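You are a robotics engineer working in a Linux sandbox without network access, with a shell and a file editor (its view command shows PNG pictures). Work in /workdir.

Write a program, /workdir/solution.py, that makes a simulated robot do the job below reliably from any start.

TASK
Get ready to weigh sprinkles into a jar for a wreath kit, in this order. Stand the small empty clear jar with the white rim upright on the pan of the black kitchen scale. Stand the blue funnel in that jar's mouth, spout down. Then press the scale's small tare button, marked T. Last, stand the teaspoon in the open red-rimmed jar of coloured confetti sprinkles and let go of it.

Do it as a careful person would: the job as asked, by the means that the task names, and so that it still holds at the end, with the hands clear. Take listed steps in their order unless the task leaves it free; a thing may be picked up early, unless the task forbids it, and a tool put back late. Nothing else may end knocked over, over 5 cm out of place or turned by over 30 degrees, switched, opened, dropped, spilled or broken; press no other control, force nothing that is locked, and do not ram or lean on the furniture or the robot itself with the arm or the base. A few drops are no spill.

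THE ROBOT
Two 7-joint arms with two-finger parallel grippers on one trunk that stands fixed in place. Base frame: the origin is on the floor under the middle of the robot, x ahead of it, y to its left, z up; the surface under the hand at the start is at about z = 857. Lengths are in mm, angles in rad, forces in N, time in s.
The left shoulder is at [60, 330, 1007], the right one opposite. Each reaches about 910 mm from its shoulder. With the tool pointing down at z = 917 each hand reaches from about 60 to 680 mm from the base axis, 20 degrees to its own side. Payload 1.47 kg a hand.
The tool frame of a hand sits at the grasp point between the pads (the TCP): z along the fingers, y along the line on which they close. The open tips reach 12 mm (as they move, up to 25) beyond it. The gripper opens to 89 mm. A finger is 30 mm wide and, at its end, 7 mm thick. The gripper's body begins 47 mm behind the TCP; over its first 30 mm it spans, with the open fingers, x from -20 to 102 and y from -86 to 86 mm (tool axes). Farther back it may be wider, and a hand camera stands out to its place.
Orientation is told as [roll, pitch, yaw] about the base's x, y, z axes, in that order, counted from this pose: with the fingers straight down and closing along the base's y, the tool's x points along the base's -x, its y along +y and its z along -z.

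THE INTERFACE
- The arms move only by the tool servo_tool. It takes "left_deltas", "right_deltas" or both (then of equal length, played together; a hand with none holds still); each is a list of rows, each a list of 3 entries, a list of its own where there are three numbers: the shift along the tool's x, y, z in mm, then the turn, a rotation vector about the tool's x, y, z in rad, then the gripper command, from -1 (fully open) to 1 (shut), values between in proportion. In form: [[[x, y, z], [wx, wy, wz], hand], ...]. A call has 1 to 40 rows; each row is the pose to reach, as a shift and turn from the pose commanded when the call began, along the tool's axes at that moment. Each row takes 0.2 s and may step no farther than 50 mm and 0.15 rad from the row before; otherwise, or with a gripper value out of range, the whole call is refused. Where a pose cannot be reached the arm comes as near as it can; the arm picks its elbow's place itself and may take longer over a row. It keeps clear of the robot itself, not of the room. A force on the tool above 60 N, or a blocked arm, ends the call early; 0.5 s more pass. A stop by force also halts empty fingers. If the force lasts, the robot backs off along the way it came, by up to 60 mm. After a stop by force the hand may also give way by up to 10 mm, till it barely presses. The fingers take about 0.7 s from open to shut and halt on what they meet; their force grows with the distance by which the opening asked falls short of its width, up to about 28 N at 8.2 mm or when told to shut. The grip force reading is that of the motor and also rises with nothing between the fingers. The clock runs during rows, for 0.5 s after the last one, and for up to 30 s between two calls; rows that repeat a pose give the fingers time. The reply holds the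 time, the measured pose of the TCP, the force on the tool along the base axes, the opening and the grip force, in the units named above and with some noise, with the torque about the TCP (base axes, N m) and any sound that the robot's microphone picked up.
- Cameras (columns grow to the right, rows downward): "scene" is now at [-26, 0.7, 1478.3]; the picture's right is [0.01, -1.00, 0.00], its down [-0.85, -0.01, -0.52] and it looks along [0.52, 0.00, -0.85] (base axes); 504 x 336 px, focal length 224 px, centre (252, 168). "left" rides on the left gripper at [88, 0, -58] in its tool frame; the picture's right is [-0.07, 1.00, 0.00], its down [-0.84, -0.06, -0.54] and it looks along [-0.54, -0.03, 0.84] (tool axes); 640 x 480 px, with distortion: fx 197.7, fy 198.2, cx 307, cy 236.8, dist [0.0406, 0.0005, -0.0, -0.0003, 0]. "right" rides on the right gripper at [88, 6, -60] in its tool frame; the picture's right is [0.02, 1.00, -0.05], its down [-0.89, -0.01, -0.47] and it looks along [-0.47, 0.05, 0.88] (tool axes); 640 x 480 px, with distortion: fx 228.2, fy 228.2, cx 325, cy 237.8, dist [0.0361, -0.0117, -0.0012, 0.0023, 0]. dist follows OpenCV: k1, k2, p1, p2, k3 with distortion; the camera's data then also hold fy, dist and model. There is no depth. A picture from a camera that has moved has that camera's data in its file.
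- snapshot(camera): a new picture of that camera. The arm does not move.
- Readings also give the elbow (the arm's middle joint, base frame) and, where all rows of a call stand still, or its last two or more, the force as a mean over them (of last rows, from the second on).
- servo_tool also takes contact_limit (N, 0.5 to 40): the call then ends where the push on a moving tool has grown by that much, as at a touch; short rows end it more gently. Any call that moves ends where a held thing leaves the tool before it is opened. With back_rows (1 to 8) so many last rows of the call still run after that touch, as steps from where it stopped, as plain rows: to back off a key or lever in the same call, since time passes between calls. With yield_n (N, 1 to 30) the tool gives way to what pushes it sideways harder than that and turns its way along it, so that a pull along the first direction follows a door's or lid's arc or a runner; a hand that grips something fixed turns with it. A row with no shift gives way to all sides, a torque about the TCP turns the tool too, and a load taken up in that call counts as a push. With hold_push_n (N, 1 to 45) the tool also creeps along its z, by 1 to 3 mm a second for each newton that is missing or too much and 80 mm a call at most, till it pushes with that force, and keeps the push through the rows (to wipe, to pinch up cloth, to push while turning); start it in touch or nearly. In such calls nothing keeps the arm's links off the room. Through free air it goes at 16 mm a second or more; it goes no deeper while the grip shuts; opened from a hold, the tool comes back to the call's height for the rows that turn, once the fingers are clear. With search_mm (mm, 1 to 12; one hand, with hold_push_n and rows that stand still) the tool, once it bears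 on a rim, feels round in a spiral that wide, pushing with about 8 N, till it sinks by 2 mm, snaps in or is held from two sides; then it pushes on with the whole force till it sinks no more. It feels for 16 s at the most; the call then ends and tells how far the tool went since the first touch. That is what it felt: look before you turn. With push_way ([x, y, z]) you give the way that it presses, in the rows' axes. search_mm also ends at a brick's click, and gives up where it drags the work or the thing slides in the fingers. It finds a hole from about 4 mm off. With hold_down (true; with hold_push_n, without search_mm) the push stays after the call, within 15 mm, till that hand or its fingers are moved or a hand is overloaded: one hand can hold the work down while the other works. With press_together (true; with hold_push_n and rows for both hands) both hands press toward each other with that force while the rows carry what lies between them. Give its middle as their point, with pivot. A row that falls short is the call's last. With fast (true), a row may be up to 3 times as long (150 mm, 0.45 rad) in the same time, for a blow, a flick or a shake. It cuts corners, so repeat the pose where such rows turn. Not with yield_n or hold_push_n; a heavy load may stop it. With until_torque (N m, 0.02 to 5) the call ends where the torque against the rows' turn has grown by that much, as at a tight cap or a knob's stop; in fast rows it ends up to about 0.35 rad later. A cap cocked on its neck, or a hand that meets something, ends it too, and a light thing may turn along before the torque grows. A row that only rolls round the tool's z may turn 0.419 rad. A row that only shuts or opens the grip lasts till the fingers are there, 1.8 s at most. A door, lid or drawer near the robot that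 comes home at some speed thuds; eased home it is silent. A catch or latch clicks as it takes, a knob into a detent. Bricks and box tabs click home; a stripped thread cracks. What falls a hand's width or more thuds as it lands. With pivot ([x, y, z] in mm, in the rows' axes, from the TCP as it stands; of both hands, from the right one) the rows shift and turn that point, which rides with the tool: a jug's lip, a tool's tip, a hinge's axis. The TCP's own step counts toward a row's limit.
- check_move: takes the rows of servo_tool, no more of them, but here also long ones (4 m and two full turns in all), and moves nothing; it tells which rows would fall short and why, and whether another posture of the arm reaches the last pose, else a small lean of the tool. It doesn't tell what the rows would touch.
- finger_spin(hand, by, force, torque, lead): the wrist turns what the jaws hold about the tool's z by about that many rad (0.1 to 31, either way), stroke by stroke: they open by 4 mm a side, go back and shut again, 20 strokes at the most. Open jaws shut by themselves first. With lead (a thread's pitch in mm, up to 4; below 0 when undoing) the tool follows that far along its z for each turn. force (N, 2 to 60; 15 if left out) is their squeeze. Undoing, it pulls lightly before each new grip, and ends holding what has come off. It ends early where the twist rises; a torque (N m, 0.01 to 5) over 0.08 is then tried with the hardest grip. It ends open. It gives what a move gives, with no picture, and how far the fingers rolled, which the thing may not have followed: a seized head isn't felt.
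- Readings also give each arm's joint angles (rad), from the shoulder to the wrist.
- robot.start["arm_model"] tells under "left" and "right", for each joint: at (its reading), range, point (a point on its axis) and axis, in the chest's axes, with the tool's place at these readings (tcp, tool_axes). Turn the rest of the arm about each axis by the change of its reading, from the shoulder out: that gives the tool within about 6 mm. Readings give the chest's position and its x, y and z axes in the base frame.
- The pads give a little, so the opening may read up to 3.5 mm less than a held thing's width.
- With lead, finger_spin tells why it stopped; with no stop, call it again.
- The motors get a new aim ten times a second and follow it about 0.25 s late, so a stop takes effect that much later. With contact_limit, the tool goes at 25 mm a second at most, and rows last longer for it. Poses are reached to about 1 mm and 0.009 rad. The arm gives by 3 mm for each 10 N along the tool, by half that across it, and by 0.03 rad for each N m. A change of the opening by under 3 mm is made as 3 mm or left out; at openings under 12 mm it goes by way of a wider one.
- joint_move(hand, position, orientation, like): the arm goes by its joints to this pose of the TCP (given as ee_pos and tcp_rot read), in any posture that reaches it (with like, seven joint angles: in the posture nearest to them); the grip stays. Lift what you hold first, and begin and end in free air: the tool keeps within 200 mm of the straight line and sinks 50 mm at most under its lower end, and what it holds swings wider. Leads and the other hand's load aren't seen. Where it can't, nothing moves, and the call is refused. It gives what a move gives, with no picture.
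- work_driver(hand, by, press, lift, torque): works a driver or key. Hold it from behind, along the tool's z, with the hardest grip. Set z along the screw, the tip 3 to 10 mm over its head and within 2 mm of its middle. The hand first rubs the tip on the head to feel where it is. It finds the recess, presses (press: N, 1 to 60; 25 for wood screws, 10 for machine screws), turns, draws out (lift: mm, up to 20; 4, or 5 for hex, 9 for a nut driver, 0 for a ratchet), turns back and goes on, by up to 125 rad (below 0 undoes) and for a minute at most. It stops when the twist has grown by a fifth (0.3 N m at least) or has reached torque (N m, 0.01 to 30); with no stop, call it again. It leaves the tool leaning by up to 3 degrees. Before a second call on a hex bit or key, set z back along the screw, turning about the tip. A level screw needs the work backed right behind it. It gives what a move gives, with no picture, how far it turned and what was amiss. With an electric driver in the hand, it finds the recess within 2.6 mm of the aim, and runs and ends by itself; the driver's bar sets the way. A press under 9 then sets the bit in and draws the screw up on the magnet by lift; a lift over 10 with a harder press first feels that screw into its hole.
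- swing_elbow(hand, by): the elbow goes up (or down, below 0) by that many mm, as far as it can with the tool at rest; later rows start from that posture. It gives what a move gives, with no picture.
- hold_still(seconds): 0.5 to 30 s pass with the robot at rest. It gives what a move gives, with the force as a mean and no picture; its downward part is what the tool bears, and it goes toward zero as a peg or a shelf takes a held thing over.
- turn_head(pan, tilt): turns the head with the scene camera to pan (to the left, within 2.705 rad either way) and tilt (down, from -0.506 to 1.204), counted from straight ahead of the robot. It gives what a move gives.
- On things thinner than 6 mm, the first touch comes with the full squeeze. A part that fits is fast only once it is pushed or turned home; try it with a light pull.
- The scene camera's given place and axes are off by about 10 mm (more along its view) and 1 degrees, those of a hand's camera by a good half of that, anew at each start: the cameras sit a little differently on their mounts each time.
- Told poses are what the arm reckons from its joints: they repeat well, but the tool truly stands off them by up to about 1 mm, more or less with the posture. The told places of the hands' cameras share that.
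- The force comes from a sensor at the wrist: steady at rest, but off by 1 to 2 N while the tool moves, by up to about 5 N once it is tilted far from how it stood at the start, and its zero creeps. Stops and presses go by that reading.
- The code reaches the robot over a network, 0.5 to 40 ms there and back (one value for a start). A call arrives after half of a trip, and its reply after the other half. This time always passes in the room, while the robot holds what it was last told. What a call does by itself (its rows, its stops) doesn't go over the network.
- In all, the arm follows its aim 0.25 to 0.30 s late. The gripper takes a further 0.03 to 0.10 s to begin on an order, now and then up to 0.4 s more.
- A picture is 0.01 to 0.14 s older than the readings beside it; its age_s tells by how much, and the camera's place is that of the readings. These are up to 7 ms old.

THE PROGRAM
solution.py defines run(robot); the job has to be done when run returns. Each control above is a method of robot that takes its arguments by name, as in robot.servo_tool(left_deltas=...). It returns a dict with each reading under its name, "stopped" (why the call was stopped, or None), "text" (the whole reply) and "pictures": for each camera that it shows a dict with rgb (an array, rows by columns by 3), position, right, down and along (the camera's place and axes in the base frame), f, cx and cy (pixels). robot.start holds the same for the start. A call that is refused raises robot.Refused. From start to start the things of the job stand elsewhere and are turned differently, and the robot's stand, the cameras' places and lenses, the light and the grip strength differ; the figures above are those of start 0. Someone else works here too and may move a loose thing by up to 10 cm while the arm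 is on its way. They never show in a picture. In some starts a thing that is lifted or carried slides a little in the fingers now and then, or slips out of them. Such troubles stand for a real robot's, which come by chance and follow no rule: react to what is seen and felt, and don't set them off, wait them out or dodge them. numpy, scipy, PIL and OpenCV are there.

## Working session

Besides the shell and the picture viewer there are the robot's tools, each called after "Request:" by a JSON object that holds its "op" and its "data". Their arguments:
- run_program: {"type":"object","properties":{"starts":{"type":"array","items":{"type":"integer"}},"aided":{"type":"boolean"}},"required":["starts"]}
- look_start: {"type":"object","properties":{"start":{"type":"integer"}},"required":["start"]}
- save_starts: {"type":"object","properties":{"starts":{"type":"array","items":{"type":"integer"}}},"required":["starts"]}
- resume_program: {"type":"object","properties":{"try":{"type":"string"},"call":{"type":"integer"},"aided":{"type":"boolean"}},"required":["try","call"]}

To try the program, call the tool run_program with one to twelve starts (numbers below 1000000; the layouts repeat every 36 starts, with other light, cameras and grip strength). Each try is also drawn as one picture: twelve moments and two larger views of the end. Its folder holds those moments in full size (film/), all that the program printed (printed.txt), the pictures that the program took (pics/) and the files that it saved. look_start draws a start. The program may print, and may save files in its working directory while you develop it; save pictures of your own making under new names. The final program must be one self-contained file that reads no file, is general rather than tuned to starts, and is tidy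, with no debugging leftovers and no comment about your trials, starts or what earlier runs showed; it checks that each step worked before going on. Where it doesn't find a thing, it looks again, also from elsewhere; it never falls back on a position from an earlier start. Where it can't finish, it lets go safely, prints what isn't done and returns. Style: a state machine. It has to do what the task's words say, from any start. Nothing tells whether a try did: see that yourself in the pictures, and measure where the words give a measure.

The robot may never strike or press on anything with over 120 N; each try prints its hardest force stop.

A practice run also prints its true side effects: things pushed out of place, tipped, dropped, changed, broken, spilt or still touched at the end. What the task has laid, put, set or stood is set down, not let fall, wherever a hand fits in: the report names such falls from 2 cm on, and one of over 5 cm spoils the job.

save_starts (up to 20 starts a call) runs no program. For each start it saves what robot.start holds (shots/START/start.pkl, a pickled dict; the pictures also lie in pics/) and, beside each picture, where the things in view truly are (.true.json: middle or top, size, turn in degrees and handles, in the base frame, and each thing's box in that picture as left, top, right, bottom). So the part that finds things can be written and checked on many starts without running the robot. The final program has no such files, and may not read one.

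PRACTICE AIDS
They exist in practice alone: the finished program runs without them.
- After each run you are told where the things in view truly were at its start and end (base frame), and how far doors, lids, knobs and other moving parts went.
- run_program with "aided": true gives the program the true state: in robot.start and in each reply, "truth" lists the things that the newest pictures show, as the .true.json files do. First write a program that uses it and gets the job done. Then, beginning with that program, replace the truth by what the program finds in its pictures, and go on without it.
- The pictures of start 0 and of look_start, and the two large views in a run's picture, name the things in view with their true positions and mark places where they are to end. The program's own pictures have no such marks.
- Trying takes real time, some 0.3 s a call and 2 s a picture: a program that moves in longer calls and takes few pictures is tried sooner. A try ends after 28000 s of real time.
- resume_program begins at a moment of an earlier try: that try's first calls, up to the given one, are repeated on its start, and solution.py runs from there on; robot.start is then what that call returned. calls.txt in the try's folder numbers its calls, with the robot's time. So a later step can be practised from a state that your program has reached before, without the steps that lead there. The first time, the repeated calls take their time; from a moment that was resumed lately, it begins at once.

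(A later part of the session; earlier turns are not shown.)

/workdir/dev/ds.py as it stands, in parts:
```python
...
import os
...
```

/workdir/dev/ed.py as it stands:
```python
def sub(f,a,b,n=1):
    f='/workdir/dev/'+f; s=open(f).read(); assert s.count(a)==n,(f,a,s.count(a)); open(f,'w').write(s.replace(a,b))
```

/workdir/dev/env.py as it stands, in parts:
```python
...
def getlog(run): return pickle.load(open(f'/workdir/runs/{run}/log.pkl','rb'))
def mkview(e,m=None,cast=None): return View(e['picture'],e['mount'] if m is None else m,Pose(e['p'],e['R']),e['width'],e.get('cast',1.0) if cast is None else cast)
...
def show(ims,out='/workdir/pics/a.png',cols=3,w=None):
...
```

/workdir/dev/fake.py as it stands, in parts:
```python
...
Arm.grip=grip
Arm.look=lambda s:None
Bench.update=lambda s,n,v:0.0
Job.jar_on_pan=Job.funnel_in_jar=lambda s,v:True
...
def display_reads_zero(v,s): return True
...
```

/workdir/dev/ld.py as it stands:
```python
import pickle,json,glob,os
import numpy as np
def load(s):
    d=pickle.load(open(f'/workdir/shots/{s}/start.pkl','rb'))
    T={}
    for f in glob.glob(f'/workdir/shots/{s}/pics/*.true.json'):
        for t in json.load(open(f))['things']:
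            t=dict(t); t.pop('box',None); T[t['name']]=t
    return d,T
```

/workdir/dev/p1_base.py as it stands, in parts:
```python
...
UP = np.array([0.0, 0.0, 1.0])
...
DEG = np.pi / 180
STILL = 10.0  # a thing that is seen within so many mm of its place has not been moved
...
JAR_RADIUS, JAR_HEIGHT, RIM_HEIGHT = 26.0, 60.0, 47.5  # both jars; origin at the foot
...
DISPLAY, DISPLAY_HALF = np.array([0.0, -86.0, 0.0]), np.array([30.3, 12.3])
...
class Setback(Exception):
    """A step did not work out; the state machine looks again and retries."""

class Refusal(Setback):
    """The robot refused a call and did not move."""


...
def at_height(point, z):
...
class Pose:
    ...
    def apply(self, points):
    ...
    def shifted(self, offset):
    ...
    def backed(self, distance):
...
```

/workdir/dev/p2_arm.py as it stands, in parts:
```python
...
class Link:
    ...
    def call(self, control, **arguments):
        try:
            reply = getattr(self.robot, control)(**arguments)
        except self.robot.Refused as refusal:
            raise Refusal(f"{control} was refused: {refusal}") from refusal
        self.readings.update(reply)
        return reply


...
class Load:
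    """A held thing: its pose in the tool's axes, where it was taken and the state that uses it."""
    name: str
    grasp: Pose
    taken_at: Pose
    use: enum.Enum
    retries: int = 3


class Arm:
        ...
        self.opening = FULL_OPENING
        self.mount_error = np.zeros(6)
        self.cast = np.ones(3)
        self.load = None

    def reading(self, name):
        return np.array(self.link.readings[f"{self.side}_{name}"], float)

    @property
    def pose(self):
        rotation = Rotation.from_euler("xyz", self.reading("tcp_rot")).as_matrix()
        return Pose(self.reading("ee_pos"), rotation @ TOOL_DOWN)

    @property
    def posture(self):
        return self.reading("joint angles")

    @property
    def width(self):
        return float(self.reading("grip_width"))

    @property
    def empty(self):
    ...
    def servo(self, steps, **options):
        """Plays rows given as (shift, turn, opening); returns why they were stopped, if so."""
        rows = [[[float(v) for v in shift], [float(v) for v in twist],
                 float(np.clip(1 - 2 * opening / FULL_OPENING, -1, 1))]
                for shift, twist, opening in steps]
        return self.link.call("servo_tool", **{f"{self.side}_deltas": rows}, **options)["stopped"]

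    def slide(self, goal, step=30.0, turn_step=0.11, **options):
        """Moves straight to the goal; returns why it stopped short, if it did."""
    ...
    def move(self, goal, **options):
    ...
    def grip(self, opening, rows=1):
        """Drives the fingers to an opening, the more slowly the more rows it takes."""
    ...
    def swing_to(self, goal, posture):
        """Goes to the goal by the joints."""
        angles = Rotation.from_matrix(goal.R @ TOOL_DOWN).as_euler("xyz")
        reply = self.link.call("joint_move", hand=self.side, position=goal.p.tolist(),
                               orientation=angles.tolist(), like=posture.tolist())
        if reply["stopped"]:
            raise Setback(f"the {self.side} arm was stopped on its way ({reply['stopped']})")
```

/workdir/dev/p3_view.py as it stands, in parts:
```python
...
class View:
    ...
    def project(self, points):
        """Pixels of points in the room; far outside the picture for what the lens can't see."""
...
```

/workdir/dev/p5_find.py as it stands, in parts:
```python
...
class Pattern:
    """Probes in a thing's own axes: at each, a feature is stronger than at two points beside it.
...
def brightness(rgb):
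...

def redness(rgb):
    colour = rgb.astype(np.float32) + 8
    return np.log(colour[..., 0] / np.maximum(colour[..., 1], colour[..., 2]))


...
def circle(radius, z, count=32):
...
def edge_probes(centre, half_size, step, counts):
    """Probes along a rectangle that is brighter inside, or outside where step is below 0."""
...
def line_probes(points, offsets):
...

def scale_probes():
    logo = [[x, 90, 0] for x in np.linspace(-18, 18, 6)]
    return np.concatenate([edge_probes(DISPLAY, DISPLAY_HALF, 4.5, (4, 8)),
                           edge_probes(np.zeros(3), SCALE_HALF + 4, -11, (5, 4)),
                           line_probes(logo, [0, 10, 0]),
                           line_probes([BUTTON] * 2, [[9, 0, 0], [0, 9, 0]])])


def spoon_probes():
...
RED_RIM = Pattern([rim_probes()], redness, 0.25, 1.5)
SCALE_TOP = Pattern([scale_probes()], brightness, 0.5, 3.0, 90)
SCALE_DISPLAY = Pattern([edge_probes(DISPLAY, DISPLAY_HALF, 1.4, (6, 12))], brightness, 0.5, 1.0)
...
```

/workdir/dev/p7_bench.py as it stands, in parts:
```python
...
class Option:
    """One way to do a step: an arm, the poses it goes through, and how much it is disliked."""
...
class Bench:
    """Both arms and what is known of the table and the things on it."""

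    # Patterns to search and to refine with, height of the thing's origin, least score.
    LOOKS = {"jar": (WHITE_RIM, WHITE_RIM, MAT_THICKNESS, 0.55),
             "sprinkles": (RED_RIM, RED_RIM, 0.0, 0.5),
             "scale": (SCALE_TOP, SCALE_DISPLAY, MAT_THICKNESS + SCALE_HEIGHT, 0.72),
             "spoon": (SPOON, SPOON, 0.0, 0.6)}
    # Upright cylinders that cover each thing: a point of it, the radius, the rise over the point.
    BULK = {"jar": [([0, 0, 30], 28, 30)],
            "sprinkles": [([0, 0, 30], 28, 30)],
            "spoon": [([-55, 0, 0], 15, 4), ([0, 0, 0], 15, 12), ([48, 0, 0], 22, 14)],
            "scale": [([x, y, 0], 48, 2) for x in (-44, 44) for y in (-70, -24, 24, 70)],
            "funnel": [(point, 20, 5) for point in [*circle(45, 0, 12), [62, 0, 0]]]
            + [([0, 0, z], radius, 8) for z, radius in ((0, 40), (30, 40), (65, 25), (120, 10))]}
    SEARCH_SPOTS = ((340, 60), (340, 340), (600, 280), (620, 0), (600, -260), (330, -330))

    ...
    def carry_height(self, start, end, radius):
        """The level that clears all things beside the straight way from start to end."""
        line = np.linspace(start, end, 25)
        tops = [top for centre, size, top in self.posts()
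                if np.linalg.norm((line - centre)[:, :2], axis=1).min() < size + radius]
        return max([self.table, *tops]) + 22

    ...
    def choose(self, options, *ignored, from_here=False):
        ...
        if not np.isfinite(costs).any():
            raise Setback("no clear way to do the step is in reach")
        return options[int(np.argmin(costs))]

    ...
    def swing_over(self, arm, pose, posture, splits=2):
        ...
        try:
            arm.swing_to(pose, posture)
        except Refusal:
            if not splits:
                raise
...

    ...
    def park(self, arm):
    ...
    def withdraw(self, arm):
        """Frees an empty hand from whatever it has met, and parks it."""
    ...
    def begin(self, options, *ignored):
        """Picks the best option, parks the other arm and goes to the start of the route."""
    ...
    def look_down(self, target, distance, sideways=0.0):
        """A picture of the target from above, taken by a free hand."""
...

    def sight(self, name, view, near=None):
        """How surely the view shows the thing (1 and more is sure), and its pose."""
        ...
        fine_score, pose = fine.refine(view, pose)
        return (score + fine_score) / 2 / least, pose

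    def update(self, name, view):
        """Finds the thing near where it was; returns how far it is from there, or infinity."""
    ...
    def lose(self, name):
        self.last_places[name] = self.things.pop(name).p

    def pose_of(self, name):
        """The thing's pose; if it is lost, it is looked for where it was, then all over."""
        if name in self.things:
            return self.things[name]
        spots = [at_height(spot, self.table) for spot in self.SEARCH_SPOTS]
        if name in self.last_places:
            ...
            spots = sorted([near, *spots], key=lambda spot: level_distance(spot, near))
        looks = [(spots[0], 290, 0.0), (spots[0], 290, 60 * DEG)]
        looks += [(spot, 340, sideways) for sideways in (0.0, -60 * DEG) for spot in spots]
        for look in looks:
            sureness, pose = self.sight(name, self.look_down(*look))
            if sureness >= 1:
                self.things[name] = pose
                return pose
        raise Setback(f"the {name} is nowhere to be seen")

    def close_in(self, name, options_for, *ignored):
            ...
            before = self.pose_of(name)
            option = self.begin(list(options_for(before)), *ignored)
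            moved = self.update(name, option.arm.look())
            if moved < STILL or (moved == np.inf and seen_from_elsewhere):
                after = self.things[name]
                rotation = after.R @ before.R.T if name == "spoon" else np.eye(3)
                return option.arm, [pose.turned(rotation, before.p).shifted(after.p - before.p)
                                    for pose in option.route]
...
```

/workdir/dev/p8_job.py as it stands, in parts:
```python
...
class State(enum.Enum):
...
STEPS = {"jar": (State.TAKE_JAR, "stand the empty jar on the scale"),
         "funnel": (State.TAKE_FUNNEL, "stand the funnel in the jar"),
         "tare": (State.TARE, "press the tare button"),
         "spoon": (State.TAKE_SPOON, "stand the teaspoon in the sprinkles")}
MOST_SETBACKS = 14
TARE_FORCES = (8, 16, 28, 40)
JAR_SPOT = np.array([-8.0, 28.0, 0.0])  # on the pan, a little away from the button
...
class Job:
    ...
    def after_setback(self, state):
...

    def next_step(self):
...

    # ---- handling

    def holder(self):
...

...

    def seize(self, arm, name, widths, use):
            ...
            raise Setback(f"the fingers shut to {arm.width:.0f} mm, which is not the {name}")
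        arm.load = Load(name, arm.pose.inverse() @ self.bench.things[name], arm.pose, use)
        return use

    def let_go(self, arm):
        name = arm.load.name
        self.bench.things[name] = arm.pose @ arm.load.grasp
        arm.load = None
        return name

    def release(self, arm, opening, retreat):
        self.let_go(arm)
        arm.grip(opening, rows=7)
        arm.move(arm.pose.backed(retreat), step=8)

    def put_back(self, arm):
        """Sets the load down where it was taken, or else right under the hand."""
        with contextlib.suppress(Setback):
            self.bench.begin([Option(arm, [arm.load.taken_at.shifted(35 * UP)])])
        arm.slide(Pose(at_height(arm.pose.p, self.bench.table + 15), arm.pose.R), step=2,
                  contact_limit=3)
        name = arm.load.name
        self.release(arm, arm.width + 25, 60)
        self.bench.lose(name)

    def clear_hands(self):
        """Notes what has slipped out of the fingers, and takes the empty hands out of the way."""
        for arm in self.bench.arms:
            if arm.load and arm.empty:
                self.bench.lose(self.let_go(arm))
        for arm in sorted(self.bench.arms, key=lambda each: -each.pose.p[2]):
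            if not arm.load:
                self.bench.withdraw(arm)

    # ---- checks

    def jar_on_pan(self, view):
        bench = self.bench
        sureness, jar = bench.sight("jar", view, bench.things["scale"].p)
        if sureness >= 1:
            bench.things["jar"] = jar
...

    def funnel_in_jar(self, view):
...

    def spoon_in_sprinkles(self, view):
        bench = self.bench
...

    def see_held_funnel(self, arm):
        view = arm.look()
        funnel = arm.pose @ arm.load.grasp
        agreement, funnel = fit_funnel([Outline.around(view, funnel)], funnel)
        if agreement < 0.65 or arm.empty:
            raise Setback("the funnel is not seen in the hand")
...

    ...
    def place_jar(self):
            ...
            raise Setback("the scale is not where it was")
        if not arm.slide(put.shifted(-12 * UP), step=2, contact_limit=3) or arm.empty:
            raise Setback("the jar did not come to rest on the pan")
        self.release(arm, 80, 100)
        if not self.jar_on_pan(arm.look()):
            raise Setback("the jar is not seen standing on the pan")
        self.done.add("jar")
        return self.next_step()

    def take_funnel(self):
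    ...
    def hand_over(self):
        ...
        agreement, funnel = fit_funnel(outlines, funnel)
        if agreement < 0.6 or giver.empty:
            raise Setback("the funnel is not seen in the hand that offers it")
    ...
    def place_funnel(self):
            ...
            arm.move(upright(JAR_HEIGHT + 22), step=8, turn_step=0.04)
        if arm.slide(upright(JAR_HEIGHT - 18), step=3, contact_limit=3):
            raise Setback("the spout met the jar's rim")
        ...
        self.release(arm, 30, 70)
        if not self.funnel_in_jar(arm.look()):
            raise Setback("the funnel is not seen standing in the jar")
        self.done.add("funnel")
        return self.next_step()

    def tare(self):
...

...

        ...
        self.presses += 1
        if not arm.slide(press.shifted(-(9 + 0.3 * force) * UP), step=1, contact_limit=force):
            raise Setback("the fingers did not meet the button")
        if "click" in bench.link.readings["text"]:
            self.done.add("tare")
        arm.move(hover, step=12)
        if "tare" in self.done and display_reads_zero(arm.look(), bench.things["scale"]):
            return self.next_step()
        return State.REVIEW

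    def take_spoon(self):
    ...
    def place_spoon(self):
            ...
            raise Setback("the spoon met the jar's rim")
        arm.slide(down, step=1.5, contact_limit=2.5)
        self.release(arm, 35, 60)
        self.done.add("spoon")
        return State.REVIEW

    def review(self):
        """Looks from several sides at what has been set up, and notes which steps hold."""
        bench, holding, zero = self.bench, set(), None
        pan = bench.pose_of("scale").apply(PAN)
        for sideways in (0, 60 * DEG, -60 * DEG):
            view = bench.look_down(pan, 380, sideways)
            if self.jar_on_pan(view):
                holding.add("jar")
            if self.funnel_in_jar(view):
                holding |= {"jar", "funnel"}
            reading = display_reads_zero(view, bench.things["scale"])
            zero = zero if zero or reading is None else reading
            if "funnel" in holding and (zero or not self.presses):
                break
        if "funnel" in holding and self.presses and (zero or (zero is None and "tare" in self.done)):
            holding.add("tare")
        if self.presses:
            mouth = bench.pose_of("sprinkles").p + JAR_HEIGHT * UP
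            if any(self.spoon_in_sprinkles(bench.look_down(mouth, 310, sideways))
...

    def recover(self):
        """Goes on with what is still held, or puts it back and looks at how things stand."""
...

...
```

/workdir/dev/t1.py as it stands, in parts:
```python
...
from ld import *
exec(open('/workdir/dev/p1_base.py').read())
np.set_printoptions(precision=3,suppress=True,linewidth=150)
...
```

View /workdir/pics/scale.png

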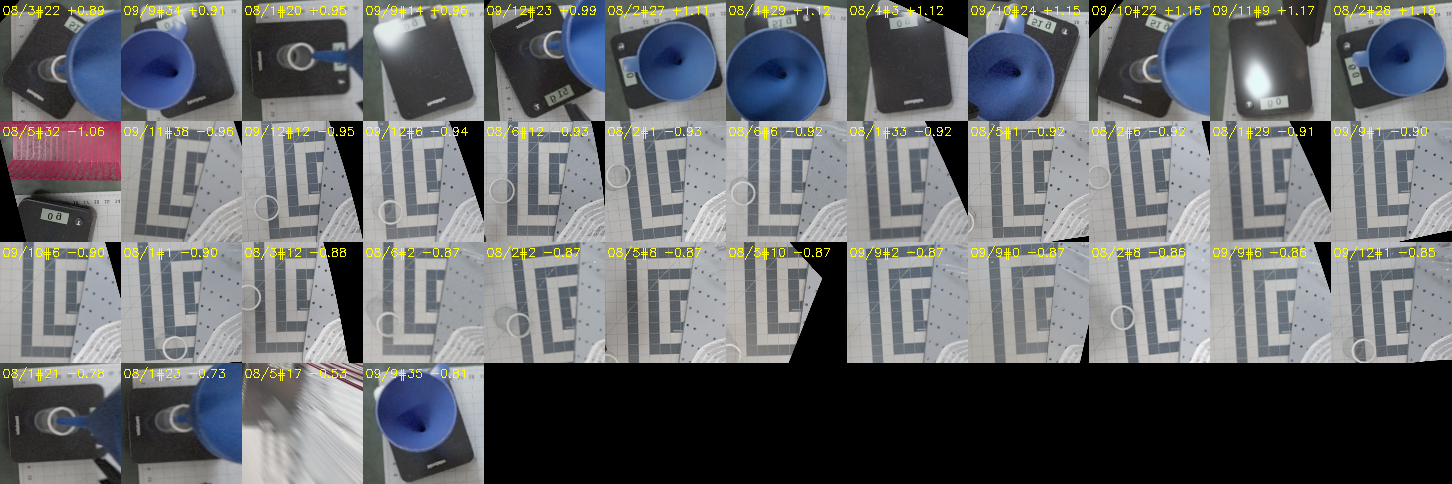

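```bash
cd /workdir/dev; python - <<'EOF'
from ed import sub
sub('p5_find.py','''def scale_probes():
    logo = [[x, 90, 0] for x in np.linspace(-18, 18, 6)]
    return np.concatenate([edge_probes(DISPLAY, DISPLAY_HALF, 4.5, (4, 8)),
                           edge_probes(np.zeros(3), SCALE_HALF + 4, -11, (5, 4)),
                           line_probes(logo, [0, 10, 0]),
                           line_probes([BUTTON] * 2, [[9, 0, 0], [0, 9, 0]])])
''','''def scale_probes():
    """Two parts: the scale's outline, and its display, logo and button."""
    logo = [[x, 90, 0] for x in np.linspace(-18, 18, 6)]
    return [edge_probes(np.zeros(3), SCALE_HALF + 4, -11, (6, 5)),
            np.concatenate([edge_probes(DISPLAY, DISPLAY_HALF, 4.5, (3, 6)),
                            line_probes(logo, [0, 10, 0]),
                            line_probes([BUTTON] * 2, [[9, 0, 0], [0, 9, 0]])])]
''')
sub('p5_find.py','Pattern([scale_probes()], brightness, 0.5,','Pattern(scale_probes(), brightness, 0.6,')
sub('p7_bench.py','(score + fine_score) / 2 / least','(2 * score + fine_score) / 3 / least')
EOF
python t13.py scale; python t13.py jar;  python t13.py sprinkles
```

```text
scale pos 125 0.81 0.82 0.87 0.89 0.90 0.90 0.93 0.96 0.97 0.97 0.99 0.99 1.00 1.03 1.03 1.04 1.05 1.06 1.06 1.06 median 1.17
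neg 197 0.85 0.84 0.82 0.82 0.81 0.81 0.81 0.80 0.80 0.79 0.79 0.79 0.79 0.78 0.78 0.78
miss 4
jar pos 115 0.63 0.94 0.95 1.00 1.15 1.19 1.19 1.20 1.24 1.25 1.26 1.29 1.31 1.32 1.34 1.38 1.39 1.39 1.40 1.40 median 1.81
neg 218 0.81 0.75 0.73 0.72 0.71 0.68 0.67 0.66 0.65 0.65 0.64 0.62 0.60 0.60 0.59 0.59
miss 5
sprinkles pos 81 1.32 1.37 1.39 1.39 1.42 1.43 1.44 1.45 1.46 1.47 1.49 1.55 1.56 1.57 1.60 1.60 1.62 1.63 1.63 1.64 median 1.80
neg 321 0.78 0.74 0.71 0.71 0.69 0.69 0.66 0.65 0.65 0.65 0.65 0.65 0.64 0.64 0.63 0.62
miss 0
```

View /workdir/pics/scale.png

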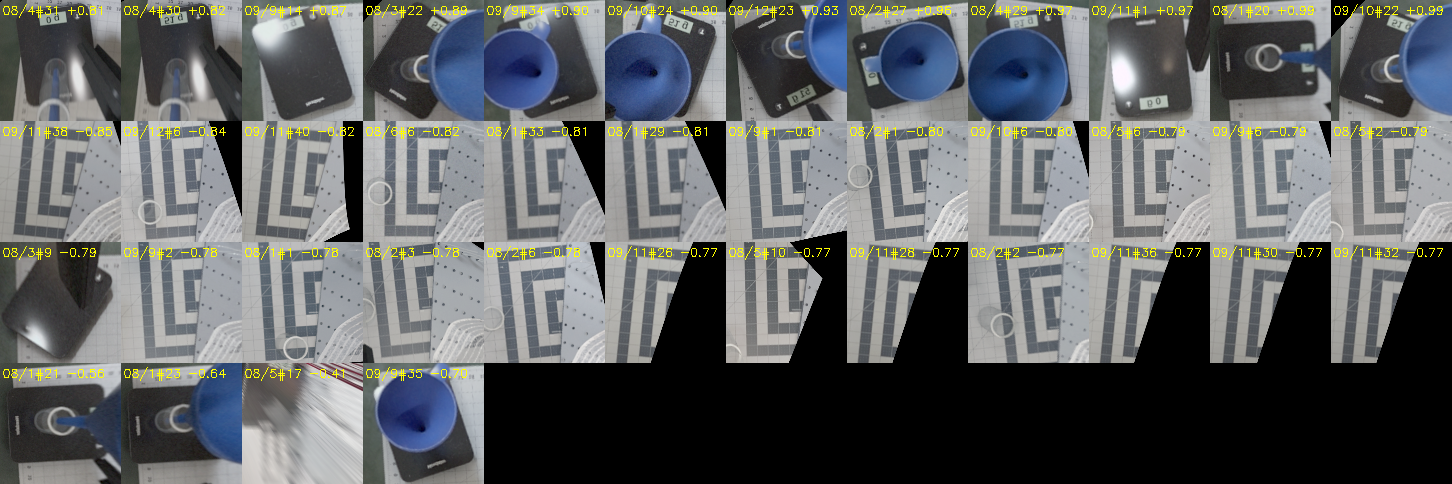

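```bash
cd /workdir/dev; python - <<'EOF'
from ed import sub
sub('p5_find.py','Pattern(scale_probes(), brightness, 0.6,','Pattern(scale_probes(), not_black, 0.5,')
sub('p5_find.py','''def redness(rgb):''','''def not_black(rgb):
    return np.minimum(brightness(rgb[..., 2:]), np.log(0.8 * MAT_GREY))


def redness(rgb):''')
EOF
python t13.py scale
```

```text
scale pos 125 0.70 0.83 0.86 0.88 0.88 0.90 0.90 0.94 0.96 0.97 0.98 0.99 1.01 1.01 1.02 1.02 1.02 1.03 1.04 1.04 median 1.14
neg 209 0.85 0.80 0.80 0.79 0.79 0.78 0.77 0.76 0.76 0.76 0.74 0.74 0.74 0.74 0.74 0.74
miss 4
```

```bash
cd /workdir/dev; python - <<'EOF'
from ed import sub
sub('p7_bench.py','(2 * score + fine_score) / 3 / least','min(score, fine_score) / least')
sub('p7_bench.py','SCALE_HEIGHT, 0.72)','SCALE_HEIGHT, 0.55)')
sub('p7_bench.py','MAT_THICKNESS, 0.55),','MAT_THICKNESS, 0.5),')
EOF
python t13.py scale; python t13.py jar;  python t13.py sprinkles; python t12.py
```

```text
scale pos 125 0.82 0.82 0.87 0.99 1.02 1.03 1.05 1.07 1.07 1.10 1.12 1.12 1.12 1.13 1.15 1.15 1.15 1.16 1.16 1.16 median 1.34
neg 209 0.97 0.92 0.90 0.89 0.88 0.88 0.86 0.85 0.85 0.84 0.84 0.83 0.83 0.83 0.82 0.82
miss 4
jar pos 115 0.65 0.97 1.04 1.09 1.25 1.30 1.31 1.31 1.32 1.32 1.34 1.36 1.43 1.44 1.46 1.47 1.48 1.51 1.52 1.52 median 1.99
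neg 218 0.80 0.79 0.79 0.79 0.77 0.74 0.69 0.68 0.67 0.65 0.64 0.64 0.64 0.64 0.63 0.62
miss 5
sprinkles pos 81 1.30 1.34 1.37 1.37 1.38 1.41 1.42 1.42 1.45 1.46 1.47 1.50 1.53 1.55 1.56 1.57 1.58 1.58 1.59 1.59 median 1.77
neg 321 0.76 0.72 0.69 0.64 0.64 0.64 0.64 0.63 0.62 0.62 0.61 0.61 0.61 0.60 0.60 0.59
miss 0
pos 66 0.59 0.94 0.97 1.00 1.10 1.12 1.26 1.30 1.35 1.36 1.37 1.39 1.41 1.42 1.42 1.43 1.48 1.51 1.53 1.53 1.54 1.54 1.54 1.55 1.56
neg 185 0.87 0.84 0.83 0.83 0.83 0.82 0.82 0.81 0.74 0.74 0.73 0.72
miss 1
mat +1.60 +1.48 +1.61 +1.12 +1.35 +1.37 +0.94 -0.47 -0.82
close 1.26/1.3 1.39/1.9 1.51/3.0 1.53/0.7 1.53/2.6 1.54/3.6 1.54/2.7 1.54/3.4 1.56/2.0 1.63/1.9 1.63/2.5 1.64/2.3 1.66/4.1 1.67/1.2 1.67/0.9 1.67/2.8 1.67/1.8
```

View /workdir/pics/scale.png

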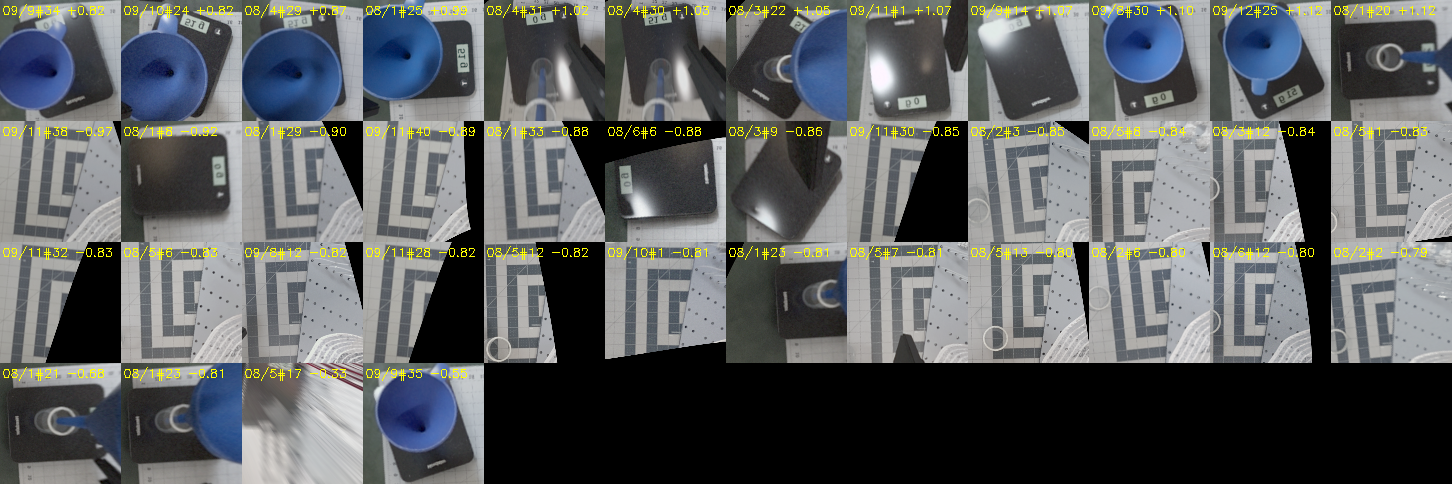

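```bash
cd /workdir/dev; python - <<'EOF'
from ed import sub
sub('p5_find.py','not_black, 0.5,','not_black, 0.35,')
sub('p5_find.py','np.log(0.8 * MAT_GREY)','np.log(0.55 * MAT_GREY)')
EOF
python t13.py scale
```

```text
scale pos 126 0.05 0.39 0.73 0.83 0.92 0.96 1.03 1.05 1.06 1.08 1.08 1.09 1.09 1.09 1.10 1.10 1.11 1.12 1.12 1.13 median 1.35
neg 197 0.95 0.81 0.78 0.76 0.75 0.75 0.75 0.74 0.74 0.73 0.73 0.72 0.72 0.71 0.71 0.71
miss 3
```

View /workdir/pics/scale.png

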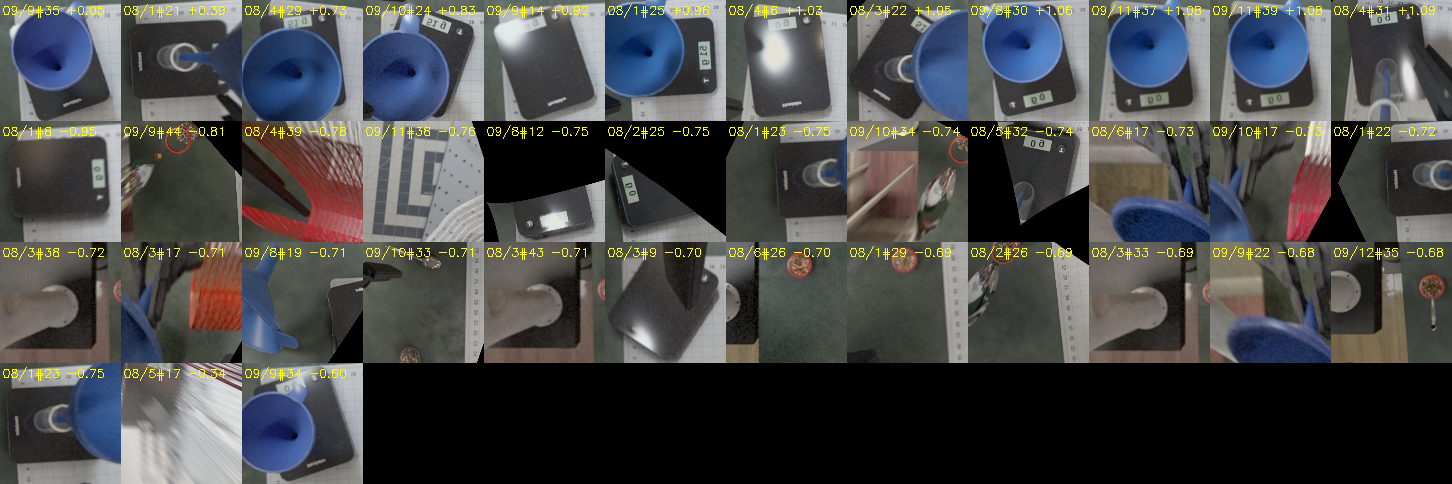

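```bash
cd /workdir; grep -h "look.*spoon@" runs/00[789]*/log.txt | cut -c1-170; grep -h -A8 "^PLACE_SPOON" runs/009_start8/log.txt | cut -c1-170; cd dev; python - <<'EOF'
exec(open('/workdir/dev/env.py').read())
ims=[]
for run in '008_start1 008_start2 008_start6 009_start8 009_start9 009_start10'.split():
    for e in getlog(run):
        if e['tag']=='place_spoon':
            v=mkview(e); im=(255*(v.rgb/255.)**.7).astype(np.uint8); g=v.tool@Pose(*e['load'][1:])
            for p in v.project(g.apply(SPOON.parts[1][:,0])): cv2.circle(im,tuple(int(x) for x in p),1,(0,255,0),-1)
            ims.append(im[100:420,100:540])
show(ims[:6],w=500)
EOF
```

```text
   look#31 r [ 414.3  176.2 1051.6] w7.9 Fz-0.6 spoon@[ 400.6  187.1 1013. ] err[-0.4  0.1  2. ] tilt82 inhand[16.1  0.3 41. ]
   look#26 r [ 439.6  216.6 1050.7] w8.1 Fz-0.4 spoon@[ 430.2  232.2 1012.3] err[-0.8  1.2  1.3] tilt82 inhand[15.2 -0.  40.3]
   look#28 l [ 316.7  200.4 1047.5] w8.4 Fz0.2 spoon@[ 307.9  215.5 1008.6] err[-0.1  0.5  2.6] tilt82 inhand[16.5  0.2 41.7]
   look#34 l [ 365.6  332.3 1042.4] w8.1 Fz-0.1 spoon@[ 357.2  347.9 1004. ] err[ 0.2 -0.1 -0. ] tilt83 inhand[14.1 -0.  40. ]
   look#33 r [ 355.6  305.2 1053.4] w7.9 Fz-1.1 spoon@[ 358.1  322.5 1014.9] err[-0.9 -1.5  1.9] tilt85 inhand[14.3  0.2 42.3]
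   look#29 r [ 350.1   28.1 1047.5] w8.1 Fz-1.0 spoon@[ 353.    11.3 1009.1] err[-0.   1.3 -1.9] tilt82 inhand[12.  -0.3 39. ]
   look#44 r [ 353.3  206.7 1054.9] w8.5 Fz0.2 spoon@[ 339.6  218.3 1016.2] err[-0.4  0.3  3.2] tilt95 inhand[16.6 -0.1 42.2]
PLACE_SPOON t238.2 call144
   plan r az-80 lean34 cam100 pen0.0 q[ 1.2  0.4 -0.   1.3 -0.4  2.  -0.7]
   look#29 r [ 350.1   28.1 1047.5] w8.1 Fz-1.0 spoon@[ 353.    11.3 1009.1] err[-0.   1.3 -1.9] tilt82 inhand[12.  -0.3 39. ]
     update moved 1.4 score 1.44 sprinkles@[351.9  21.9 889.8] err[-0.1  1.9  0.8] tilt0
REVIEW t262.8 call155
   plan r az20 lean25 cam20 pen0.3 q[ 0.4 -0.2 -0.   1.9  0.   1.1  0. ]
   look#30 r [ 527.  -156.2 1168.6] w88.8 Fz-0.5 
     jar_on_pan False sure 0.39 jar@[ 553.1 -159.6  909.8] err[-0.9  1.4  0.8] tilt0
     fit 0.91 tilt176.0 tip[ 553.1 -150.1  888.5] funnel@[ 543.6 -154.4  950.9] err[-1.4 11.6  4.9] tilt180
```

View /workdir/pics/a.png

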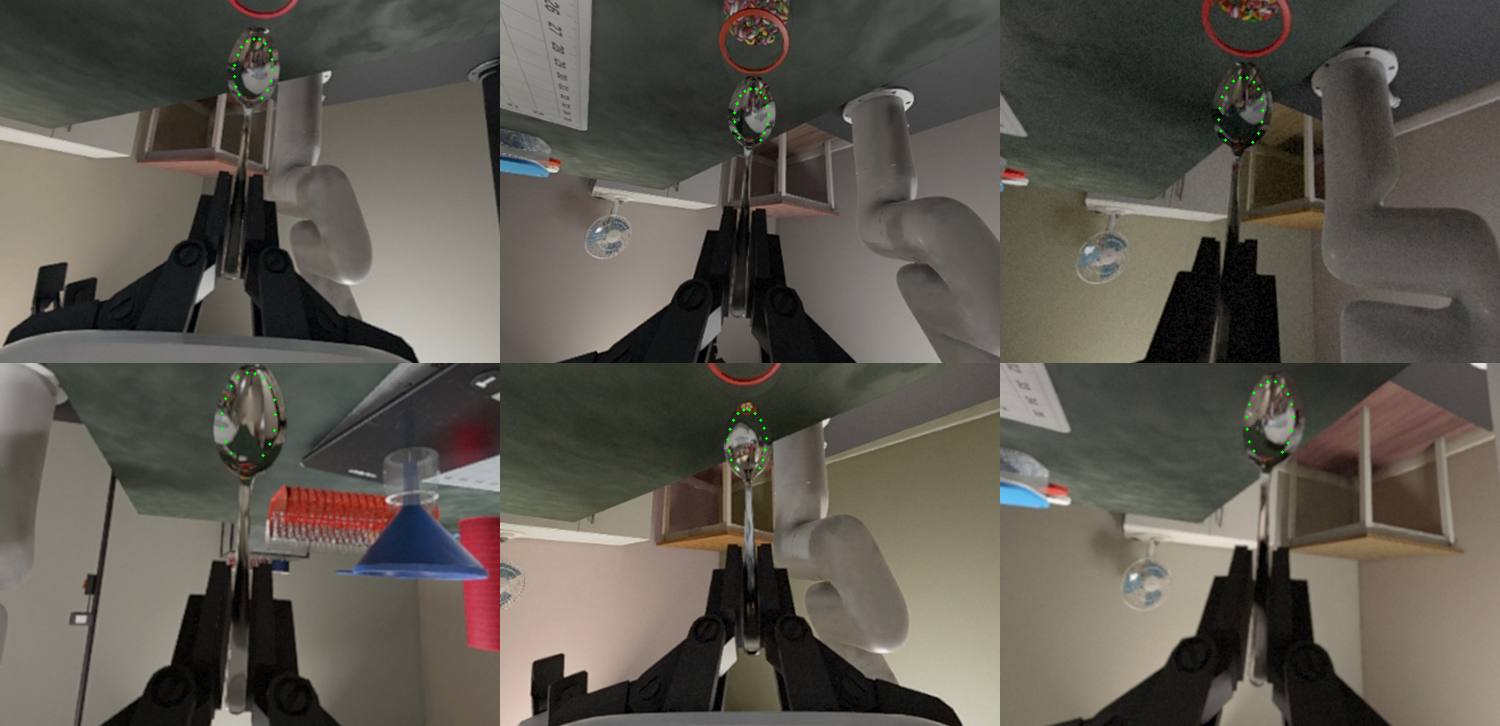

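```bash
cd /workdir/dev; python - <<'EOF'
from ed import sub
# ---- arm
sub('p2_arm.py','''    """A held thing: its pose in the tool's axes, where it was taken and the state that uses it."""
    name: str
    grasp: Pose
    taken_at: Pose
    use: enum.Enum
    retries: int = 3
''','''    """A held thing."""
    name: str
    grasp: Pose  # the thing in the tool's axes
    widths: tuple  # least and greatest opening of fingers that hold it properly
    taken_at: Pose
    use: enum.Enum  # the state that goes on with it
    retries: int = 3
    slipped: bool = False
''')
sub('p2_arm.py','''    @property
    def empty(self):
        return self.width < 2.5

    def look(self):
        self.link.call("hold_still", seconds=0.5)
''','''    def command(self, control, **arguments):
        """Runs a control and checks the load; returns why the control was stopped, if it was."""
        stopped, load = self.link.call(control, **arguments)["stopped"], self.load
        if load and ("left the tool" in str(stopped)
                     or not load.widths[0] < self.width < load.widths[1]):
            load.slipped = True
            raise Setback(f"the {load.name} slipped from the {self.side} hand")
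        return stopped

    def look(self):
        self.command("hold_still", seconds=0.5)
''')
sub('p2_arm.py','''        return self.link.call("servo_tool", **{f"{self.side}_deltas": rows}, **options)["stopped"]''','''        return self.command("servo_tool", **{f"{self.side}_deltas": rows}, **options)''')
sub('p2_arm.py','''        reply = self.link.call("joint_move", hand=self.side, position=goal.p.tolist(),
                               orientation=angles.tolist(), like=posture.tolist())
        if reply["stopped"]:
            raise Setback(f"the {self.side} arm was stopped on its way ({reply['stopped']})")''','''        stopped = self.command("joint_move", hand=self.side, position=goal.p.tolist(),
                               orientation=angles.tolist(), like=posture.tolist())
        if stopped:
            raise Setback(f"the {self.side} arm was stopped on its way ({stopped})")''')
# ---- bench
sub('p7_bench.py','return max([self.table, *tops]) + 22','return max([self.table, *tops]) + 25')
sub('p7_bench.py','''    def sight(self, name, view, near=None):''','''    def look_round(self, target, distance):
        """Pictures of the target from three sides, each taken only when it is asked for."""
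        return (self.look_down(target, distance, sideways * DEG) for sideways in (0, 60, -60))

    def sight(self, name, view, near=None):''')
sub('p7_bench.py','''        looks = [(spots[0], 290, 0.0), (spots[0], 290, 60 * DEG)]
        looks += [(spot, 340, sideways) for sideways in (0.0, -60 * DEG) for spot in spots]
        for look in looks:
            sureness, pose = self.sight(name, self.look_down(*look))
            if sureness >= 1:
                self.things[name] = pose
                return pose
        raise Setback(f"the {name} is nowhere to be seen")
''','''        sweeps = [[(spots[0], 290, sideways * DEG) for sideways in (0, 60)]
                  + [(spot, 340, 0.0) for spot in spots[1:]],
                  [(spot, 300, -60 * DEG) for spot in spots]]
        for sweep in sweeps:
            best = (0.0, None)
            for look in sweep:
                best = max(best, self.sight(name, self.look_down(*look)), key=lambda seen: seen[0])
                if best[0] > self.BEYOND_DOUBT:
                    break
            if best[0] >= 1:
                self.things[name] = best[1]
                return best[1]
        raise Setback(f"the {name} is nowhere to be seen")
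''')
sub('p7_bench.py','''    # Upright cylinders that''','''    BEYOND_DOUBT = 1.15  # a score so many times the least one ends a search
    # Upright cylinders that''')
sub('p7_bench.py','''        self.last_places[name] = self.things.pop(name).p
''','''        if name in self.things:
            self.last_places[name] = self.things.pop(name).p
''')
sub('p7_bench.py','''            option = self.begin(list(options_for(before)), *ignored)
''','''            try:
                option = self.begin(list(options_for(before)), *ignored)
            except NoWay:
                self.lose(name)
                raise
''')
sub('p7_bench.py','raise Setback("no clear way','raise NoWay("no clear way')
sub('p7_bench.py','except Refusal:','except NoWay:')
sub('p2_arm.py','raise Refusal(','raise NoWay(')
sub('wrap.py','except Refusal','except NoWay')
sub('p1_base.py','''class Refusal(Setback):
    """The robot refused a call and did not move."""''','''class NoWay(Setback):
    """No way was found for a move, so the arm did not make it."""''')
# ---- job
f='p8_job.py'
sub(f,'TARE_FORCES = (8, 16, 28, 40)','TARE_FORCES = (10, 18, 30, 40)')
sub(f,'''self.bench.things[name], arm.pose, use)''','''self.bench.things[name], widths, arm.pose, use)''')
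s=open(f).read()
a=s.index('    def let_go'); b=s.index('    # ---- checks')
s=s[:a]+'''    def let_go(self, arm):
        load, arm.load = arm.load, None
        self.bench.things[load.name] = arm.pose @ load.grasp
        return load.name

    def release(self, arm, opening, retreat):
        self.let_go(arm)
        arm.grip(opening, rows=7)
        arm.move(arm.pose.backed(retreat), step=8)

    def set_down(self, arm):
        """Lowers what is between the fingers until it rests, and opens them."""
        self.bench.lose(self.let_go(arm))
        arm.command("hold_still", seconds=1.0)
        if arm.width > 2.5:
            arm.slide(Pose(at_height(arm.pose.p, self.bench.table + 15), arm.pose.R), step=2,
                      contact_limit=3)
            arm.grip(arm.width + 25, rows=7)

    def put_back(self, arm):
        """Sets the load down where it was taken, or else right under the hand."""
        with contextlib.suppress(Setback):
            self.bench.begin([Option(arm, [arm.load.taken_at.shifted(45 * UP)])])
        self.set_down(arm)
        self.bench.withdraw(arm)

    def clear_hands(self):
        """Gets rid of what has slipped, and takes the empty hands out of the way."""
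        for arm in self.bench.arms:
            if arm.load and arm.load.slipped:
                self.set_down(arm)
        for arm in sorted(self.bench.arms, key=lambda each: -each.pose.p[2]):
            if not arm.load:
                self.bench.withdraw(arm)

'''+s[b:]
open(f,'w').write(s)
sub(f,'if agreement < 0.65 or arm.empty:','if agreement < 0.65:')
sub(f,'if agreement < 0.6 or giver.empty:','if agreement < 0.6:')
sub(f,'''contact_limit=3) or arm.empty:''','''contact_limit=3):''')
sub(f,'''        if not self.jar_on_pan(arm.look()):
            raise Setback("the jar is not seen standing on the pan")
        self.done.add("jar")
        return self.next_step()
''','''        view = arm.look()
        return self.finish("jar", bench.update("scale", view) < np.inf and self.jar_on_pan(view))
''')
sub(f,'''        if not self.funnel_in_jar(arm.look()):
            raise Setback("the funnel is not seen standing in the jar")
        self.done.add("funnel")
        return self.next_step()
''','''        return self.finish("funnel", self.funnel_in_jar(arm.look()))
''')
sub(f,'''    # ---- handling
''','''    def finish(self, step, confirmed):
        """Notes the step as done; unless a picture confirms that, it is reviewed first."""
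        self.done.add(step)
        return self.next_step() if confirmed else State.REVIEW

    # ---- handling
''')
sub(f,'''        if not arm.slide(press.shifted(-(9 + 0.3 * force) * UP), step=1, contact_limit=force):
            raise Setback("the fingers did not meet the button")
        if "click" in bench.link.readings["text"]:
            self.done.add("tare")
        arm.move(hover, step=12)
        if "tare" in self.done and display_reads_zero(arm.look(), bench.things["scale"]):
            return self.next_step()
        return State.REVIEW
''','''        arm.slide(press.shifted(-(6 + 0.7 * force) * UP), step=1, contact_limit=force)
        clicked = "click" in bench.link.readings["text"]
        arm.move(hover, step=12)
        if not clicked:
            raise Setback(f"the button did not click at {force} N")
        return self.finish("tare", display_reads_zero(arm.look(), bench.things["scale"]))
''')
sub(f,'''        arm.slide(down, step=1.5, contact_limit=2.5)
        self.release(arm, 35, 60)
        self.done.add("spoon")
        return State.REVIEW
''','''        if STILL < bench.update("sprinkles", arm.look()) < np.inf:
            raise Setback("the jar of sprinkles is not where it was")
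        arm.slide(down, step=1.5, contact_limit=2.5)
        self.release(arm, 35, 60)
        return self.finish("spoon", confirmed=False)
''')
s=open(f).read()
a=s.index('    def review'); b=s.index('    def recover')
s=s[:a]+'''    def review(self):
        """Looks from several sides at what has been set up, and notes which steps hold."""
        bench, holding = self.bench, self.steps_seen_on_scale()
        if self.presses:
            views = bench.look_round(bench.pose_of("sprinkles").p + JAR_HEIGHT * UP, 310)
            if any(map(self.spoon_in_sprinkles, views if "spoon" in self.done else [next(views)])):
                holding.add("spoon")
        undone, self.done = self.done - holding, holding
        for step in undone:
            print(f"REVIEW: it is still to do: {STEPS[step][1]}")
            bench.lose(step)
        if holding != STEPS.keys():
            return self.after_setback(self.next_step()) if undone else self.next_step()
        for arm in bench.arms:
            bench.park(arm)
        return State.END

'''+s[b:]
open(f,'w').write(s)
sub(f,'''    def spoon_in_sprinkles(self, view):''','''    def steps_seen_on_scale(self):
        """Which of jar, funnel and tare hold, by as many looks at the scale as that takes."""
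        bench, holding, readings = self.bench, set(), []
        for view in bench.look_round(bench.pose_of("scale").apply(0.6 * DISPLAY), 380):
            if bench.update("scale", view) < np.inf:
                readings.append(display_reads_zero(view, bench.things["scale"]))
            if self.jar_on_pan(view):
                holding.add("jar")
            if self.funnel_in_jar(view):
                holding |= {"jar", "funnel"}
            if "funnel" in holding and self.presses and True in readings:
                holding.add("tare")
            if readings and self.done <= holding | {"spoon"}:
                return holding
        if not readings:
            bench.lose("scale")
            raise Setback("the scale is not seen where it was")
        if "funnel" in holding and False not in readings:  # glare on the display: go by the click
            holding |= self.done & {"tare"}
        return holding

    def spoon_in_sprinkles(self, view):''')
sub('fake.py',"Arm.look=lambda s:None","Arm.look=lambda s:None\nArm.command=lambda s,c,**a:s.link.call(c,**a)['stopped']")
EOF
cp devsol.py ../solution.py; python fake.py "range(0,12)"; grep -h "click" ../runs/009_start8/log.txt | cut -c1-300
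```

```text
12 of 12
   stop call122 t202.5 [521.4, -37.1, 904.2] stopped in row 20 (left hand): the force on the tool changed by as much as  heard: click
```

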